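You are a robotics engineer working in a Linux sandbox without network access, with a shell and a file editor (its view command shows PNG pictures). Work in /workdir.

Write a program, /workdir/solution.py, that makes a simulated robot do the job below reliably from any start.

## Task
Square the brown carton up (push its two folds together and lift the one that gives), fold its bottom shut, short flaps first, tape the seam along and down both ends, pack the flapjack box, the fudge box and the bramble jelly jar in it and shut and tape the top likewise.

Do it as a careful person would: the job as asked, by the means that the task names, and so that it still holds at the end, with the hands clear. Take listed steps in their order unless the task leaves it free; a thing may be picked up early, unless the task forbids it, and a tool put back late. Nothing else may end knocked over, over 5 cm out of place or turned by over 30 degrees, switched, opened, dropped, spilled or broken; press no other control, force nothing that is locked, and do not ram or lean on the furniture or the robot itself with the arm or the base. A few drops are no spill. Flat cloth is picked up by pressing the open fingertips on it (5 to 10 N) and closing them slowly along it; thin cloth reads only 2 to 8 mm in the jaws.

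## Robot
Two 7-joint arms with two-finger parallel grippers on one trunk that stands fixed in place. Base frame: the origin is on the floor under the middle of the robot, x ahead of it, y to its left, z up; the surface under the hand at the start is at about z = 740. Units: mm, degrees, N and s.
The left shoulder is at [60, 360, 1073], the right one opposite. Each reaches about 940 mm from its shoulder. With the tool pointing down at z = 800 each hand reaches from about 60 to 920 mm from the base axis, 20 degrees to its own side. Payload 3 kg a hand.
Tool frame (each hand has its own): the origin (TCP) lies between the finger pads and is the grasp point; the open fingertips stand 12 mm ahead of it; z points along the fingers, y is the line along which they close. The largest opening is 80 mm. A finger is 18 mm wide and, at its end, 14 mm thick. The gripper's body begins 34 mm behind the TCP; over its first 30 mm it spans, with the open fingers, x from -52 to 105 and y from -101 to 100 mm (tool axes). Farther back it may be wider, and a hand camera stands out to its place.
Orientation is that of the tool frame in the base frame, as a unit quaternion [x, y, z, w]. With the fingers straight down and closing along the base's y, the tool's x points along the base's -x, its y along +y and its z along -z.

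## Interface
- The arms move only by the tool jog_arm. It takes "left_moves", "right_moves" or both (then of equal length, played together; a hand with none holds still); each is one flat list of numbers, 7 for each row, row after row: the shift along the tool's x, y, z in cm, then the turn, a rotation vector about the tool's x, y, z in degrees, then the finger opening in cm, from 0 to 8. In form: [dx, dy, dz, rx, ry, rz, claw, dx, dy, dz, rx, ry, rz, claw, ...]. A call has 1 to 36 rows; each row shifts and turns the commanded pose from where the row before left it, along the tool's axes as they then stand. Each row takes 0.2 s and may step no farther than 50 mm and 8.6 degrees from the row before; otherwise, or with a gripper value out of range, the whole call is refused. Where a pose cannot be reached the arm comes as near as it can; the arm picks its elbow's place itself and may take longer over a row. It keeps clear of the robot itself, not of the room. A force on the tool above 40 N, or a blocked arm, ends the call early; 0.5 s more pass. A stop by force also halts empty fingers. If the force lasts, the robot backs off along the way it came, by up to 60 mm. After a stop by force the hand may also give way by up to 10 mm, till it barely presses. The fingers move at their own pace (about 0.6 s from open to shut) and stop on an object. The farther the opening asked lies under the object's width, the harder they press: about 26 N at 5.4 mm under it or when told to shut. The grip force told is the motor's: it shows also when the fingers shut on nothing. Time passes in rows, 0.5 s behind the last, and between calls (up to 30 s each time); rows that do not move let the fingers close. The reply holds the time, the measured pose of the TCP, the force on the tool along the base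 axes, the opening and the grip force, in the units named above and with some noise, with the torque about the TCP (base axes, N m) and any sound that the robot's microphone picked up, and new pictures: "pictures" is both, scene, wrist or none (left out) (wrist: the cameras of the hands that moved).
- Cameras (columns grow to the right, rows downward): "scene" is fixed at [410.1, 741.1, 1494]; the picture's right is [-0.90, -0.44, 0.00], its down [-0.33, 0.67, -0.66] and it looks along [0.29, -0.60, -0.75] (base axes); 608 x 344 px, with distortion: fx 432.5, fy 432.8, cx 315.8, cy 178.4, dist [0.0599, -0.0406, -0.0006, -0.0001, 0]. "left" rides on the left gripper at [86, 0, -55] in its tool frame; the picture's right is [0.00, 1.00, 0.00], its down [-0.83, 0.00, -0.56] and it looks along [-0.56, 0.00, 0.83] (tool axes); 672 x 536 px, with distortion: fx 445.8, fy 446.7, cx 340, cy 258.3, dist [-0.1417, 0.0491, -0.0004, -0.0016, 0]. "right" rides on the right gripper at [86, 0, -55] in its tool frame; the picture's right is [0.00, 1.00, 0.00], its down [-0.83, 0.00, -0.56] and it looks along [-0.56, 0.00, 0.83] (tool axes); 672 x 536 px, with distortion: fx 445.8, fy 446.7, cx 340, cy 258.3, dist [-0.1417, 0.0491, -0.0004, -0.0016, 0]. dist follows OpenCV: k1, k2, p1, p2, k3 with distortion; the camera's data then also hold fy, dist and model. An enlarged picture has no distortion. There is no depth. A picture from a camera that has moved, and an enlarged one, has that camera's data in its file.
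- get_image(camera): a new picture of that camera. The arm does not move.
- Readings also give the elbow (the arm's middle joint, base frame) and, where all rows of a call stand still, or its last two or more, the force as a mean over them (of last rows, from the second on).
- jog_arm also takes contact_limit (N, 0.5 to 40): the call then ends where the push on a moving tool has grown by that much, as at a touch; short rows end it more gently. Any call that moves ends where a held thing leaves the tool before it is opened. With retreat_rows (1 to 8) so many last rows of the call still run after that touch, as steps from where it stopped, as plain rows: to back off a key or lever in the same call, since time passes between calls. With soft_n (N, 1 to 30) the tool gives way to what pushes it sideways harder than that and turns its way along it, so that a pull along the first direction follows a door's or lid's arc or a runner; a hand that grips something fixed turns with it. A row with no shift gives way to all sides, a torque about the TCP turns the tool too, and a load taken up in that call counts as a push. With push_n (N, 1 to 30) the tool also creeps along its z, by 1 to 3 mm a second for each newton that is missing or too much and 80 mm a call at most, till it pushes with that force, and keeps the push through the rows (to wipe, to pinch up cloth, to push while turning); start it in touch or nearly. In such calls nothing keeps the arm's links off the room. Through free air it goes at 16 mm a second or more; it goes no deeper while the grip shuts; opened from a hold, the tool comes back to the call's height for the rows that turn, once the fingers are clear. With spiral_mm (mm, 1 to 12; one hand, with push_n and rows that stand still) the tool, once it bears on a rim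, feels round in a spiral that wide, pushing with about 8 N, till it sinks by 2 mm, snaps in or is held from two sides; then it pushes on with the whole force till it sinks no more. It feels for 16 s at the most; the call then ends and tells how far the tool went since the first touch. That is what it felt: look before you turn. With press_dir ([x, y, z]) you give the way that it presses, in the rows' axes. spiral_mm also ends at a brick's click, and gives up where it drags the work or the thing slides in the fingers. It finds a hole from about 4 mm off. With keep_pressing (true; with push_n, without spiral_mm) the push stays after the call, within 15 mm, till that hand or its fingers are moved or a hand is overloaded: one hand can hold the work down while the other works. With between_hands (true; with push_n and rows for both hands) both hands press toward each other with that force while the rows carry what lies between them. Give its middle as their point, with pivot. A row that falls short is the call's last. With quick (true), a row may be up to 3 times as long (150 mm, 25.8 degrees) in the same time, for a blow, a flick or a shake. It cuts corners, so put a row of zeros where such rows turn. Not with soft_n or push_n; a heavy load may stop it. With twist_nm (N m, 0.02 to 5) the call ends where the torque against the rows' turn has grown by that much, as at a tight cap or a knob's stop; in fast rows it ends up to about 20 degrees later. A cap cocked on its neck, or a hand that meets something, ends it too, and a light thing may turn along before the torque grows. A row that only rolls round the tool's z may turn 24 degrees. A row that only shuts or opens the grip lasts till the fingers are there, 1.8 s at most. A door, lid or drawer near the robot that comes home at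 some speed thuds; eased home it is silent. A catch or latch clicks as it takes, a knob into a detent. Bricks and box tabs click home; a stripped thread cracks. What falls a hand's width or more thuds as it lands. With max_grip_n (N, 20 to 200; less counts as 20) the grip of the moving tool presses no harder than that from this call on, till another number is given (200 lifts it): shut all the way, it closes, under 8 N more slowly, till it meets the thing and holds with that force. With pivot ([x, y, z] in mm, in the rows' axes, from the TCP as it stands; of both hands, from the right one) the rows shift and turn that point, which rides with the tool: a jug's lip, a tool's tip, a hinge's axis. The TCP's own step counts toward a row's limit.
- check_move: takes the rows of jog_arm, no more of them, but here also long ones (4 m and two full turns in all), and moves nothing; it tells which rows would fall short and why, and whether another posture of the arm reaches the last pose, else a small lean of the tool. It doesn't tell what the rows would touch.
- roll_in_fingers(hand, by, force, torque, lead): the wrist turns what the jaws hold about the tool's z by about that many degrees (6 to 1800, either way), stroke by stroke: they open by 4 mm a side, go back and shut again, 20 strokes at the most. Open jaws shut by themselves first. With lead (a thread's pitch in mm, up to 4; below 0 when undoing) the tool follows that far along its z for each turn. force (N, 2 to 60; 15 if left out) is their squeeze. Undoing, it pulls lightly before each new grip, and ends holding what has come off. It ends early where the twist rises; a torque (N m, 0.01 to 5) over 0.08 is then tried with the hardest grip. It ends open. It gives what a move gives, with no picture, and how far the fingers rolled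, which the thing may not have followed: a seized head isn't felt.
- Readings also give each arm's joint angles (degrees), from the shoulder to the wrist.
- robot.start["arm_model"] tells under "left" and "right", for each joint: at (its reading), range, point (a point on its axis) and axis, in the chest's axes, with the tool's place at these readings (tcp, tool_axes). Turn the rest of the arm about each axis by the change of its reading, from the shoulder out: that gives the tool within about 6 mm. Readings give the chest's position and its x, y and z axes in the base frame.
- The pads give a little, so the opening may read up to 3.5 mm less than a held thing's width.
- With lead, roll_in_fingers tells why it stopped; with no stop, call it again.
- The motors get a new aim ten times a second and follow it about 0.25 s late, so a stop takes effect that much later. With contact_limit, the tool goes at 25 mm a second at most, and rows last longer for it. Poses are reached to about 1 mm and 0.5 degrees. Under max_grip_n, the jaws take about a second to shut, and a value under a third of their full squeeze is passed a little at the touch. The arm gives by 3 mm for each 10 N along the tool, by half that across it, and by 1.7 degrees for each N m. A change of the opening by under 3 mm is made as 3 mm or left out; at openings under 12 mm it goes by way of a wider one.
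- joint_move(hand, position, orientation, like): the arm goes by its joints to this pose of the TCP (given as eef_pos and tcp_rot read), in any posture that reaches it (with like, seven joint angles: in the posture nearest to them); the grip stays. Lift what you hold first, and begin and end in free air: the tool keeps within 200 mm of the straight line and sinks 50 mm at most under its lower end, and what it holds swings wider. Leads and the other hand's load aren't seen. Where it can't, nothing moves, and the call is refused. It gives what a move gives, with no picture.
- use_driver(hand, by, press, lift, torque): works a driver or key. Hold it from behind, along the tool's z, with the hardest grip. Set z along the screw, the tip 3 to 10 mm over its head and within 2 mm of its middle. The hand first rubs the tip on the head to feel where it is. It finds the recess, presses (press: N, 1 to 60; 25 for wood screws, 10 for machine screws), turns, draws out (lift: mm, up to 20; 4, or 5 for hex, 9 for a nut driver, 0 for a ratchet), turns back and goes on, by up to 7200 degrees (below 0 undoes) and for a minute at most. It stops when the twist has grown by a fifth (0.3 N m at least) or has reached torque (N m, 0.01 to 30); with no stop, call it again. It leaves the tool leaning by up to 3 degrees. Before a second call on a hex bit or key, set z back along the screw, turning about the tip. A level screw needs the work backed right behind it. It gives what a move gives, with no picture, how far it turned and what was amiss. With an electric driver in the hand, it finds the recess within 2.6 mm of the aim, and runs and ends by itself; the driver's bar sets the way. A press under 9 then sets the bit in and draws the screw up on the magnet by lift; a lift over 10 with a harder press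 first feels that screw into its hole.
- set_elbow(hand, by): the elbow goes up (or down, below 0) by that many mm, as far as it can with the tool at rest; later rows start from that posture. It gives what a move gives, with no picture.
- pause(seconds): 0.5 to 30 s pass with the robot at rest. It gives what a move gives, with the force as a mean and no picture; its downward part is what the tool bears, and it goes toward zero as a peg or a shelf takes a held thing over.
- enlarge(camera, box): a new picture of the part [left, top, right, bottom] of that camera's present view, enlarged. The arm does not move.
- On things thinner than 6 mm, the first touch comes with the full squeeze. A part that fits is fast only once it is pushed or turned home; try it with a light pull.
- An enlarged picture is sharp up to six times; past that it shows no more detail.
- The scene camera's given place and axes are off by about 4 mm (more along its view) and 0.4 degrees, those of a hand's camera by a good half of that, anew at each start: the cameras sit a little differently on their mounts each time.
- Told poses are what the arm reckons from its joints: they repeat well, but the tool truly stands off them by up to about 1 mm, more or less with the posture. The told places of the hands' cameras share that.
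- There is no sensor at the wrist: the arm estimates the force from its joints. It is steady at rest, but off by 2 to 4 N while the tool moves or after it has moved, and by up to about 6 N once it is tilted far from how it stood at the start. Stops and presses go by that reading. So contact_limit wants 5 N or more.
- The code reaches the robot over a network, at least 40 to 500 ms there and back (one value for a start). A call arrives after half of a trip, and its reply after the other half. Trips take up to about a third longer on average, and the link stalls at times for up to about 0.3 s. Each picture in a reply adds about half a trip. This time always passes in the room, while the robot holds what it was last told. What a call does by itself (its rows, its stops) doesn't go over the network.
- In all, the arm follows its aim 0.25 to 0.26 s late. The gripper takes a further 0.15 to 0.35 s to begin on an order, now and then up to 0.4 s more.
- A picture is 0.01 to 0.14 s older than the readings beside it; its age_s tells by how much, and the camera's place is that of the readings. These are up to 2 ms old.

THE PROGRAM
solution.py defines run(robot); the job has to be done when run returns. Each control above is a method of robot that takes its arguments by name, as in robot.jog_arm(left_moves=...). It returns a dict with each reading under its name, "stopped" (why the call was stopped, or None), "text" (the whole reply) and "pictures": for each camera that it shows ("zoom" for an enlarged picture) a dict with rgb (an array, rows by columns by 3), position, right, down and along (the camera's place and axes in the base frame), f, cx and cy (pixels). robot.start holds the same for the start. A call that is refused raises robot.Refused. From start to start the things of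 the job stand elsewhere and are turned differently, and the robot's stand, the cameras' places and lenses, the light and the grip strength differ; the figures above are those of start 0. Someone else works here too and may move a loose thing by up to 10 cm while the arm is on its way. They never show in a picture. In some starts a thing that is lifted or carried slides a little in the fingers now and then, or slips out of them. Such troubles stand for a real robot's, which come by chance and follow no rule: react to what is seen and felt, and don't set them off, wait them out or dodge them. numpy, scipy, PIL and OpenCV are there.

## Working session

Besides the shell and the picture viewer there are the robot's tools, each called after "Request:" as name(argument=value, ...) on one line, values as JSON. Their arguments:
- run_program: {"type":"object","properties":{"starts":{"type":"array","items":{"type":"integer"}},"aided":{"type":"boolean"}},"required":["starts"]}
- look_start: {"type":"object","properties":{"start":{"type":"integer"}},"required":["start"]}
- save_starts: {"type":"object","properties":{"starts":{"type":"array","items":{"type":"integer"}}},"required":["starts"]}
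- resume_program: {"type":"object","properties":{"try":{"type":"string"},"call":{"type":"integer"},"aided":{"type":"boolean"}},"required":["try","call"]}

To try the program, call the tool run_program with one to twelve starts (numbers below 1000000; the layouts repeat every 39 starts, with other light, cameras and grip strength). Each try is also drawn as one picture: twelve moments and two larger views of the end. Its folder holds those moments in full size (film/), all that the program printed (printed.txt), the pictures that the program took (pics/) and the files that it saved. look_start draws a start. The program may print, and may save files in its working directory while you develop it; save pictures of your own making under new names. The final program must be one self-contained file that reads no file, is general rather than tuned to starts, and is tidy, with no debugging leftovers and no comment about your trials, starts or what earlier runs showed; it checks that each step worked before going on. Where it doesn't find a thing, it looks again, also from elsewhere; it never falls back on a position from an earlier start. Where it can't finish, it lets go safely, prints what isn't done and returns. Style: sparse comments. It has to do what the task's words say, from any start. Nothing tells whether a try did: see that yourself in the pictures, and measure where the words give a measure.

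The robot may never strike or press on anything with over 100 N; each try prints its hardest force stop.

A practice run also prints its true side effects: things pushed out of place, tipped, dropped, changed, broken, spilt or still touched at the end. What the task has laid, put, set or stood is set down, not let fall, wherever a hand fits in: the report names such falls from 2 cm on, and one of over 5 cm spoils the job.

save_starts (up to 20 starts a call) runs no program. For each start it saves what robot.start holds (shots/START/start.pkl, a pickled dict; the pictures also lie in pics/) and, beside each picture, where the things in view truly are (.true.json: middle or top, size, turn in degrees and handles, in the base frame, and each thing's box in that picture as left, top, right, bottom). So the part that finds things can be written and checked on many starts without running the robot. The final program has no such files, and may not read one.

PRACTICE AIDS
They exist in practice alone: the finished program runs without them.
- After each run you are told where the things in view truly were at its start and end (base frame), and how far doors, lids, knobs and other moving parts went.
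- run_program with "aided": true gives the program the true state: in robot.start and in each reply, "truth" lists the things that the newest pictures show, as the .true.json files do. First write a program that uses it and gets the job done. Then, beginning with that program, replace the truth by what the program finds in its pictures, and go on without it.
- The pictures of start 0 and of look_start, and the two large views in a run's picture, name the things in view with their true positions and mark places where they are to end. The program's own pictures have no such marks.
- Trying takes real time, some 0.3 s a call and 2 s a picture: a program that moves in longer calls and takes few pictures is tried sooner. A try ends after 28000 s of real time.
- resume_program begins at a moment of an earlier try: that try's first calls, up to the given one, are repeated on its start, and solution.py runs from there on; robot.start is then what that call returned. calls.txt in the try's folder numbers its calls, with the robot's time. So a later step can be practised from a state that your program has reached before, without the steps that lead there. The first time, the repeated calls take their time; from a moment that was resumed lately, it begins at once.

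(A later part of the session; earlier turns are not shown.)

```bash
cd /workdir; ls; wc -l src/*.py dev/*.py
```

```text
__pycache__
dev
pics
runs
shots
solution.py
src
start0
tmp
   165 src/10_geom.py
   145 src/20_arm.py
   166 src/30_bot.py
   148 src/35_things.py
   277 src/40_vision.py
   703 src/50_job.py
    46 dev/cam.py
    64 dev/dry.py
     2 dev/e.py
    21 dev/e1.py
     2 dev/e_full.py
     7 dev/ed.py
    10 dev/ev.py
   127 dev/hook.py
    36 dev/kin.py
    42 dev/lib0.py
   109 dev/lib1.py
    16 dev/montage.py
    90 dev/plan.py
    23 dev/sv.py
    33 dev/vt.py
  2232 total
```

```bash
cd /workdir; cat src/10_geom.py src/20_arm.py
```

```text
"""Square a carton up, shut and tape its bottom, pack three goods, shut and tape its top."""
import collections
import contextlib
import copy
import itertools
from functools import partial

import cv2
import numpy as np
from scipy.optimize import least_squares
from scipy.spatial.transform import Rotation

X, Y, Z = np.eye(3)
ORIGIN = np.eye(4)
HANDS = ('left', 'right')
SIDE = {'left': 1, 'right': -1}
OTHER = {'left': 'right', 'right': 'left'}
inv = np.linalg.inv


class Trouble(Exception):
    pass


class Dropped(Trouble):
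    pass


class NoWay(Trouble):
    pass


# Geometry. A pose is a 4 x 4 matrix; lengths are in mm, angles in degrees.

def vec(*a):
    return np.array(a, float)


def sin(a):
    return np.sin(np.radians(a))


def cos(a):
    return np.cos(np.radians(a))


def unit(v):
    return np.asarray(v, float) / np.linalg.norm(v)


def wrap(a, period=360):
    return (a + period / 2) % period - period / 2


def pose(p=(0, 0, 0), R=np.eye(3)):
    T = ORIGIN.copy()
    T[:3, :3], T[:3, 3] = R, p
    return T


def shift(*p):
    return pose(np.hstack(p))


def turn(axis, angle):
    return pose(R=cv2.Rodrigues(axis * np.radians(angle))[0])


def facing(z, x):
    z = unit(z)
    x = unit(x - z * (z @ x))
    return pose(R=np.column_stack([x, np.cross(z, x), z]))


def planar(x, y, yaw, z=0):
    return shift(x, y, z) @ turn(Z, yaw)


def yaw_of(T):
    return np.degrees(np.arctan2(T[1, 0], T[0, 0]))


def apply(T, P):
    return np.asarray(P, float) @ T[:3, :3].T + T[:3, 3]


def rotvec(A, B):
    return cv2.Rodrigues(A[:3, :3].T @ B[:3, :3])[0].ravel()


def blend(A, B, t):
    return pose(A[:3, 3] + t * (B[:3, 3] - A[:3, 3]), A[:3, :3] @ cv2.Rodrigues(t * rotvec(A, B))[0])


def raised(T, z):
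    T = T.copy()
    T[2, 3] = z
    return T


def corners(lo, hi):
    return np.array(list(itertools.product(*zip(lo, hi))), float)


def dense(paths, step, swing):
    """Cuts paths of equal length into steps together; also gives each step's leg."""
    out, legs = {h: [p[0]] for h, p in paths.items()}, [0]
    for k in range(1, len(next(iter(paths.values())))):
        n = max(max(np.linalg.norm(p[k][:3, 3] - p[k - 1][:3, 3]) / step,
                    np.degrees(np.linalg.norm(rotvec(p[k - 1], p[k]))) / swing) for p in paths.values())
        n = max(1, int(np.ceil(n)))
        legs += [k] * n
        for h, p in paths.items():
            out[h] += [blend(p[k - 1], p[k], i / n) for i in range(1, n + 1)]
    return out, legs


class Box:
    def __init__(self, T, lo, hi):
        self.pose, self.lo, self.hi = T, vec(*lo), vec(*hi)

    def moved(self, T):
        solid = copy.copy(self)
        solid.pose = T @ self.pose
        return solid

    def wire(self):
        """84 points along the edges."""
        P = apply(self.pose, corners(self.lo, self.hi))
        return np.linspace(P[[0, 0, 0, 3, 3, 3, 5, 5, 5, 6, 6, 6]], P[[1, 2, 4, 1, 2, 7, 1, 4, 7, 2, 4, 7]], 7).reshape(-1, 3)

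    def beyond(self, P):
        return np.maximum(self.lo[:, None] - P, P - self.hi[:, None])

    def distance(self, P):
        back = self.pose[:3, :3].T
        d = self.beyond(back @ P.reshape(-1, 3).T - back @ self.pose[:3, 3:])
        return (np.sqrt((np.maximum(d, 0) ** 2).sum(0)) + np.minimum(d.max(0), 0)).reshape(P.shape[:-1])

    def points(self, step):
        ticks = [np.linspace(a, b, int((b - a) / step) + 2) for a, b in zip(self.lo, self.hi)]
        P = apply(self.pose, np.stack(np.meshgrid(*ticks), -1).reshape(-1, 3))
        return P[np.abs(self.distance(P)) < step / 4]


class Can(Box):
    def __init__(self, T, radius, bottom, top):
        super().__init__(T, (-radius, -radius, bottom), (radius, radius, top))

    def wire(self):
        a, r = np.arange(84) * 360 / 42, self.hi[0]
        return apply(self.pose, np.c_[r * cos(a), r * sin(a), np.repeat([self.lo[2], self.hi[2]], 42)])

    def beyond(self, P):
        return np.stack([np.hypot(P[0], P[1]) - self.hi[0], super().beyond(P)[2]])


def margin(points, path, solids):
    """How near the points come to the solids while they ride along the path."""
    P = np.array([apply(T, points) for T in dense({0: path}, 20, 12)[0][0]])
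    return min([s.distance(P).min() for s in solids], default=np.inf)


def apart(A, B, lever=2.5):
    return np.linalg.norm(A[:2, 3] - B[:2, 3]) + lever * abs(wrap(yaw_of(A) - yaw_of(B)))

# The arms: kinematics, and the choice of a posture that keeps the links off the room.

LINKS = np.array([turn(X, twist) @ shift(a, 0, d) for a, d, twist in (
    (0, 0, 0), (0, 0, -90), (0, 316, 90), (82.5, 0, 90), (-82.5, 384, -90), (0, 0, 90), (88, 0, 90))])
SIGNS = {'left': vec(-1, 1, -1, -1, -1, -1, -1), 'right': vec(1, 1, 1, -1, 1, -1, 1)}
ZERO = vec(0, 0, 0, 0, 0, 180, 0)
LOWEST, HIGHEST = vec(-164, -99, -164, 6, -164, -33, -209), vec(164, 99, 164, 174, 164, 179, 119)
FLANGE = 207
# Balls round the links: link, centre, radius.
BALLS = np.array([
    (1, 0, -120, 0, 62), (1, 0, -170, 0, 62), (2, 0, 0, -100, 62), (2, 0, 0, -55, 57), (2, 82, 60, 0, 56),
    (2, 82, 20, 0, 56), (3, 0, 0, 20, 56), (3, 0, 0, 60, 56), (3, -82, 95, 0, 58), (3, -82, 55, 0, 56),
    (4, 0, 0, -220, 56), (4, 0, 50, -180, 46), (4, 0, 80, -130, 36), (4, 0, 85, -70, 40), (4, 0, 82, 0, 52),
    (4, 0, 30, 0, 52), (5, 0, 0, 9, 52), (5, 88, 35, 0, 48), (5, 88, -15, 0, 48), (5, 45, 0, 0, 50)], float)
ELBOW_BALLS = slice(2, 11)
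# Balls in the tool frame.
HAND_BALLS = [(0, 0, -130, 48), (0, 0, -165, 46), (0, -62, -128, 26), (0, 90, -115, 15), (88, 0, -64, 20), (-41, 0, -62, 18)]
HAND_BALLS += [(0, y, z, 21) for y in range(-80, 81, 40) for z in (-54, -88)]
FINGER_BALLS = [(0, y, -3, 15) for y in (-45, 0, 45)]
SEEDS = np.array([(a, b, c, 100, e, 70, -45) for a in (-70, -35, 0, 35, 70, 100) for b in (-25, 25, 60)
                  for c in range(-90, 91, 30) for e in (0, 80, -80)], float)
DETOURS = np.random.default_rng(0).normal(size=(50, 7)) * np.linspace(0, 1, 50)[:, None] * [40, 40, 40, 40, 30, 30, 0]
# An arm from moment to moment: its balls, points along its forearm, and the room round its elbow.
Sweep = collections.namedtuple('Sweep', 'balls forearm room')


class Arm:
    def __init__(self, hand, shoulder):
        self.sign, self.shoulder = SIGNS[hand], shoulder
        self.carry([])

    def carry(self, load):
        balls = np.vstack([BALLS] + [(6, -x, -y, z + FLANGE, r) for x, y, z, r in HAND_BALLS + load + FINGER_BALLS])
        self.centres = np.column_stack([np.kron(np.arange(7) == link, (x, y, z, 1)) for link, x, y, z, _ in balls])
        self.radii = balls[:, 4]

    def frames(self, Q):
        Q = np.radians(np.atleast_2d(Q) * self.sign + ZERO)
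        T = np.tile(LINKS, (len(Q), 1, 1, 1))
        c, s, x, y = np.cos(Q)[..., None], np.sin(Q)[..., None], LINKS[..., 0], LINKS[..., 1]
        T[..., 0], T[..., 1] = c * x + s * y, c * y - s * x
        T[:, 0, :3, 3] += self.shoulder
        for j in range(1, 7):
            T[:, j] = T[:, j - 1] @ T[:, j]
        return T

    def tool(self, q):
        return self.frames(q)[0, 6] @ shift(0, 0, FLANGE) @ turn(Z, 180)

    def solve(self, Q, goal, rounds=3):
        """Least joint motion from each posture to the goal, as the robot does it in a jog."""
        Q = np.array(np.atleast_2d(Q), float)
        for k in range(rounds + 1):
            T = self.frames(Q)
            tcp = T[:, 6, :3, 3] + FLANGE * T[:, 6, :3, 2]
            R = T[:, 6, :3, :3] * [-1, -1, 1]
            e = np.c_[(goal[:3, 3] - tcp) / 1000, Rotation.from_matrix(goal[:3, :3] @ R.transpose(0, 2, 1)).as_rotvec()]
            if k == rounds:
                return Q, 1000 * np.linalg.norm(e[:, :3], axis=1) + np.degrees(np.linalg.norm(e[:, 3:], axis=1))
            axes = T[:, :, :3, 2] * self.sign[:, None]
            Jt = np.concatenate([np.cross(axes, tcp[:, None] - T[:, :, :3, 3]) / 1000, axes], 2)
            d = (Jt @ np.linalg.solve(Jt.transpose(0, 2, 1) @ Jt + 2e-5 * np.eye(6), e[..., None]))[..., 0]
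            Q += np.degrees(d * np.minimum(1, .35 / (np.abs(d).max(1, keepdims=True) + 1e-9)))

    def balls(self, Q):
        P = (self.frames(Q).transpose(0, 2, 1, 3).reshape(-1, 4, 28) @ self.centres).transpose(0, 2, 1)
        return P * np.c_[np.ones((len(self.radii), 3)), self.radii]

    def sweep(self, Q, boxes):
        T, P = self.frames(Q), self.balls(Q)
        elbow = P[:, ELBOW_BALLS]
        room = np.min([np.full(elbow.shape[:2], 900)] + [b.distance(elbow[..., :3].copy()) - elbow[..., 3] for b in boxes], (0, 2))
        return Sweep(P, np.linspace(T[:, 3, :3, 3], T[:, 4, :3, 3], 7, axis=1), room)

    def postures(self, goal):
        Q, miss = self.solve(SEEDS, goal, 14)
        middle = (LOWEST + HIGHEST) / 2
        Q = wrap(Q - middle) + middle
        Q = Q[(miss < .5) & (slack(Q) > .1)]
        return Q[np.unique(np.round(Q / 12), axis=0, return_index=True)[1]]

    def clearance(self, Q, boxes, count=None):
        P = self.balls(Q)[:, :count]
        centres = P[..., :3].copy()
        return (np.min([b.distance(centres) for b in boxes], 0) - P[..., 3]).min(1)

    def follow(self, Q, path, boxes, count=len(BALLS)):
        """How well the path goes from each posture (1 is at ease, under 0 fails), and the joints at its corners."""
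        worst, track = np.ones(len(Q)), [Q]
        poses, legs = dense({0: path}, 60, 12)
        for T, leg in zip(poses[0], legs):
            Q, alive = Q.copy(), worst > 0
            if alive.any():
                after, miss = self.solve(Q[alive], T)
                worst[alive] = np.min([worst[alive], self.clearance(after, boxes, count) / 30, slack(after), (after[:, 3] - 22) / 15,
                                       (45 - np.abs(after - Q[alive]).max(1)) / 15, np.where(miss > 1, -miss, 1)], 0)
                Q[alive] = after
            track[leg:] = [Q]
        return worst, np.stack(track, 1)

    def route(self, start, end, boxes):
        """A swing from posture to posture, straight or by way of a third: its score, stops and course."""
        vias = (start + end) / 2 + DETOURS
        for vias in (vias[:1], vias[slack(vias) > .2]):
            if len(vias):
                course = np.concatenate([np.linspace(start, vias, 7, axis=1)[:, 1:], np.linspace(vias, end, 7, axis=1)[:, 1:]], 1)
                score = np.minimum(1, self.clearance(course.reshape(-1, 7), boxes).reshape(len(vias), -1).min(1) / 20)
                k = np.argmax(score - np.linalg.norm(vias - (start + end) / 2, axis=1) / 400)
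                found = score[k], [end] if len(vias) == 1 else [vias[k], end], np.vstack([start, course[k]])
                if score[k] > .6:
                    break
        return found

    def courses(self, path, boxes):
        """The scores and joints of the postures in which the path goes, the best first."""
        score, track = self.follow(self.postures(path[0]), path, boxes)
        return [(score[i], track[i]) for i in np.argsort(-score) if score[i] > 0]


def hand_parts(opening):
    parts = [Box(ORIGIN, (-20, -101, -108), (20, 101, -34)), Box(ORIGIN, (-52, -16, -80), (-20, 16, -45)),
             Box(shift(88, 0, -64) @ turn(Y, -34), (-16, -14, -12), (16, 14, 9))]
    for T in (shift(0, opening / 2, 0), turn(Z, 180) @ shift(0, opening / 2, 0)):
        parts += [Box(T, (-9, 0, -6), (9, 14, 12)), Box(T, (-10, 0, -14), (10, 20, -6)), Box(T, (-11, 0, -34), (11, 26, -14))]
    return parts


def gap_between(A, B):
    """Least distance of two arms' balls, the fingers left out, moment by moment."""
    A, B = A[..., :-len(FINGER_BALLS), None, :], B[..., None, :-len(FINGER_BALLS), :]
    return (np.sqrt(sum((A[..., k] - B[..., k]) ** 2 for k in range(3))) - A[..., 3] - B[..., 3]).min((-1, -2))


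def harmony(a, b, count=None):
    """How well two sweeps go together. The robot swerves the elbows when the forearms near each other, which takes room."""
    a, b = (Sweep(*[values[:count] for values in sweep]) for sweep in (a, b))
    crowding = np.maximum(0, 260 - np.linalg.norm(a.forearm[:, :, None] - b.forearm[:, None], axis=-1).min((1, 2)))
    room = np.minimum(a.room, b.room)
    return min(gap_between(a.balls, b.balls).min() / 35, (np.maximum(room - 3 * crowding, room / 15) / 30).min())


def slack(Q):
    return (np.minimum(Q - LOWEST, HIGHEST - Q) / [20, 20, 20, 8, 20, 20, 20]).min(-1)
```

```bash
cd /workdir; cat src/30_bot.py
```

```text
# How an arm gets to a path: by a jog, or by swings to postures; with its balls while coming and its sweep along the path.
Way = collections.namedtuple('Way', 'score cost swings coming along')


class Bot:
    """The robot's controls in terms of poses in the base frame."""

    def __init__(self, robot):
        self.robot, self.now = robot, robot.start
        self.arm = {h: Arm(h, vec(60, 360 * SIDE[h], 1073)) for h in HANDS}
        self.aim = {h: self.measured(h) for h in HANDS}
        self.opening = {h: self.width(h) for h in HANDS}
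        self.bias = {h: np.zeros(3) for h in HANDS}
        self.load = {h: [] for h in HANDS}

    def call(self, name, **args):
        reply = getattr(self.robot, name)(**args)
        if 'left_eef_pos' in reply:
            self.now = reply
        return reply

    def measured(self, h):
        return pose(self.now[h + '_eef_pos'], Rotation.from_quat(self.now[h + '_tcp_rot']).as_matrix())

    def width(self, h):
        return self.now[h + '_gripper_width']

    def joints(self, h):
        return vec(*self.now[h + '_joint angles'])

    def force(self, h):
        return vec(*self.now[h + '_contact_force']) - self.bias[h]

    def wait(self, seconds):
        self.call('pause', seconds=float(seconds))

    def tare(self):
        self.bias = {h: vec(*self.now[h + '_contact_force']) for h in HANDS}

    def holds(self, h, solids=(), balls=()):
        """From now on these solids (base frame) and balls (tool frame) ride with the hand."""
        self.load[h] = [solid.moved(inv(self.aim[h])) for solid in solids]
        self.arm[h].carry(list(balls))

    def move(self, paths, grip=None, step=45, swing=8, **options):
        """Plays the paths together. False if a touch that was asked for ended it early."""
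        self.opening.update(grip or {})
        count = max(len(p) for p in paths.values())
        paths = {h: [self.aim[h]] + list(p) + [p[-1]] * (count - len(p)) for h, p in paths.items()}
        poses, legs = dense(paths, step, swing)
        for first in range(0, len(legs) - 1, 36):
            last = min(first + 36, len(legs) - 1)
            rows = {h + '_moves': [float(v) for A, B in zip(p[first:last], p[first + 1:last + 1])
                                   for v in (*apply(inv(A), B[:3, 3]) / 10, *np.degrees(rotvec(A, B)),
                                             min(8, self.opening[h] / 10))] for h, p in poses.items()}
            reply = self.call('jog_arm', **rows, **options)
            short = any('out of reach' in key for key in reply)
            for h, p in poses.items():
                self.aim[h] = self.measured(h) if reply['stopped'] or short else p[last]
            if short:
                raise Trouble('a hand did not reach its place')
            if 'as much as was asked' in (reply['stopped'] or ''):
                return False
            self.check(reply)
        return True

    def go(self, h, *path, grip=None, **options):
        return self.move({h: path}, None if grip is None else {h: grip}, **options)

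    def ways(self, h, path, boxes, lasting):
        arm, here, found = self.arm[h], self.joints(h), []
        if path is None:
            return [Way(1, 0, [], arm.balls([here, here]), arm.sweep(here, []))]
        first, coming = arm.follow(here[None], [blend(self.aim[h], path[0], t) for t in np.linspace(0, 1, 10)], boxes, None)
        if first[0] > 0:
            score, track = arm.follow(coming[:, -1], path, lasting)
            found.append(Way(min(score[0], 2 * first[0]), 0, [], arm.balls(coming[0]), arm.sweep(track[0], lasting)))
        # With the second joint near zero a swing may end in another posture than the one asked for.
        courses = [(score, .1 + np.linalg.norm(track[0] - here) / 1400 + max(0, .3 - abs(track[0, 1]) / 40), track)
                   for score, track in arm.courses(path, lasting)]
        for score, cost, track in sorted(courses, key=lambda c: 2 * c[1] - c[0])[::1 + len(courses) // 10]:
            clear, stops, course = arm.route(here, track[0], boxes)
            found.append(Way(min(score, clear), cost * len(stops), stops, arm.balls(course), arm.sweep(track, lasting)))
        return [w for w in found if w.score > 0]

    def ease(self, plan, grip, furniture, near):
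        """How well a plan would go once the arms were at its start."""
        free, options = self.freedom(plan, grip, near), []
        for h, path in plan.items():
            courses = self.arm[h].courses(path, furniture + near) if free > 0 else []
            if not courses:
                return 0
            options.append([(score, self.arm[h].sweep(track, furniture)) for score, track in courses[::1 + len(courses) // 10]])
        if len(plan) == 1:
            return min(free, options[0][0][0])
        n, best = min(len(path) for path in plan.values()), 0
        for (a, A), (b, B) in itertools.product(*options):
            if min(a, b) > best:
                best = max(best, min(a, b, harmony(A, B, n)))
        return min(free, best)

    def choose(self, plan, boxes, lasting):
        """The score of a plan (a path for one hand or both), and the hands' ways to it in the order in which they go."""
        best = -np.inf, 0, None
        for a, b in itertools.product(*[self.ways(h, plan.get(h), boxes, lasting) for h in HANDS]):
            if min(a.score, b.score) - a.cost - b.cost > best[0]:
                n = min(len(a.along.room), len(b.along.room)) if len(plan) == 2 else None
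                coming = [min(gap_between(p.coming[1:], q.coming[0]).min(), gap_between(p.coming[-1], q.coming[1:]).min())
                          for p, q in ((a, b), (b, a))]
                score = min(a.score, b.score, harmony(a.along, b.along, n), max(coming) / 25)
                if score > 0 and score - a.cost - b.cost > best[0]:
                    best = score - a.cost - b.cost, score, list(zip(HANDS, (a, b)))[::1 if coming[0] >= coming[1] else -1]
        return best[1:]

    def ready(self, plans, grip, furniture, near, touched=(), moved=()):
        """Takes the first plan that goes easily, else the best, and brings the hands to its start. Gives its number.
        On the plan itself the hands may come to what is `touched`, and what is `moved` is out of the way."""
        tried, lasting = [], [*furniture, *near, *touched]
        for plan in plans:
            free = self.freedom(plan, grip, near)
            score, order = self.choose(plan, [*lasting, *moved], lasting) if free > 0 else (0, None)
            tried.append((min(score, free), order))
            if tried[-1][0] > .55:
                break
        k = int(np.argmax([score for score, _ in tried]))
        (score, order), plan = tried[k], plans[k]
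        self.note('ready', k, [round(float(t[0]), 2) for t in tried], order and [(h[0], *[ii(q) for q in w.swings]) for h, w in order if h in plan])
        if score <= 0:
            raise NoWay('the arms have no way to their next move')
        for h, way in order:
            if h in plan:
                self.opening[h] = grip.get(h, self.opening[h])
                for joints in way.swings:
                    self.swing_to(h, plan[h][0] if joints is way.swings[-1] else self.arm[h].tool(joints), joints)
                if not way.swings:
                    self.go(h, plan[h][0])
        return k

    def freedom(self, plan, grip, near):
        """How well the hands themselves keep off the near things."""
        return min(margin(np.vstack([part.points(12) for part in hand_parts(grip.get(h, self.opening[h]))]), path, near) / 8
                   for h, path in plan.items()) if near else 1

    def swing_to(self, h, T, joints, splits=2):
        """A swing that the robot refuses is made in halves."""
        try:
            reply = self.call('joint_move', hand=h, position=T[:3, 3].tolist(), like=joints.tolist(),
                              orientation=Rotation.from_matrix(T[:3, :3]).as_quat().tolist())
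        except self.robot.Refused as refusal:
            self.note('refused', str(refusal)[:300])
            if not splits:
                raise NoWay('the %s arm found no way to its next move' % h) from None
            halfway = (self.joints(h) + joints) / 2
            self.swing_to(h, self.arm[h].tool(halfway), halfway, splits - 1)
            return self.swing_to(h, T, joints, splits - 1)
        self.aim[h] = self.measured(h) if reply['stopped'] else T
        self.check(reply)

    def check(self, reply):
        if reply['stopped']:
            raise (Dropped if 'left the tool' in reply['stopped'] else Trouble)('a move was ' + reply['stopped'].split(';')[0])

    def note(self, *a):
        pass
```

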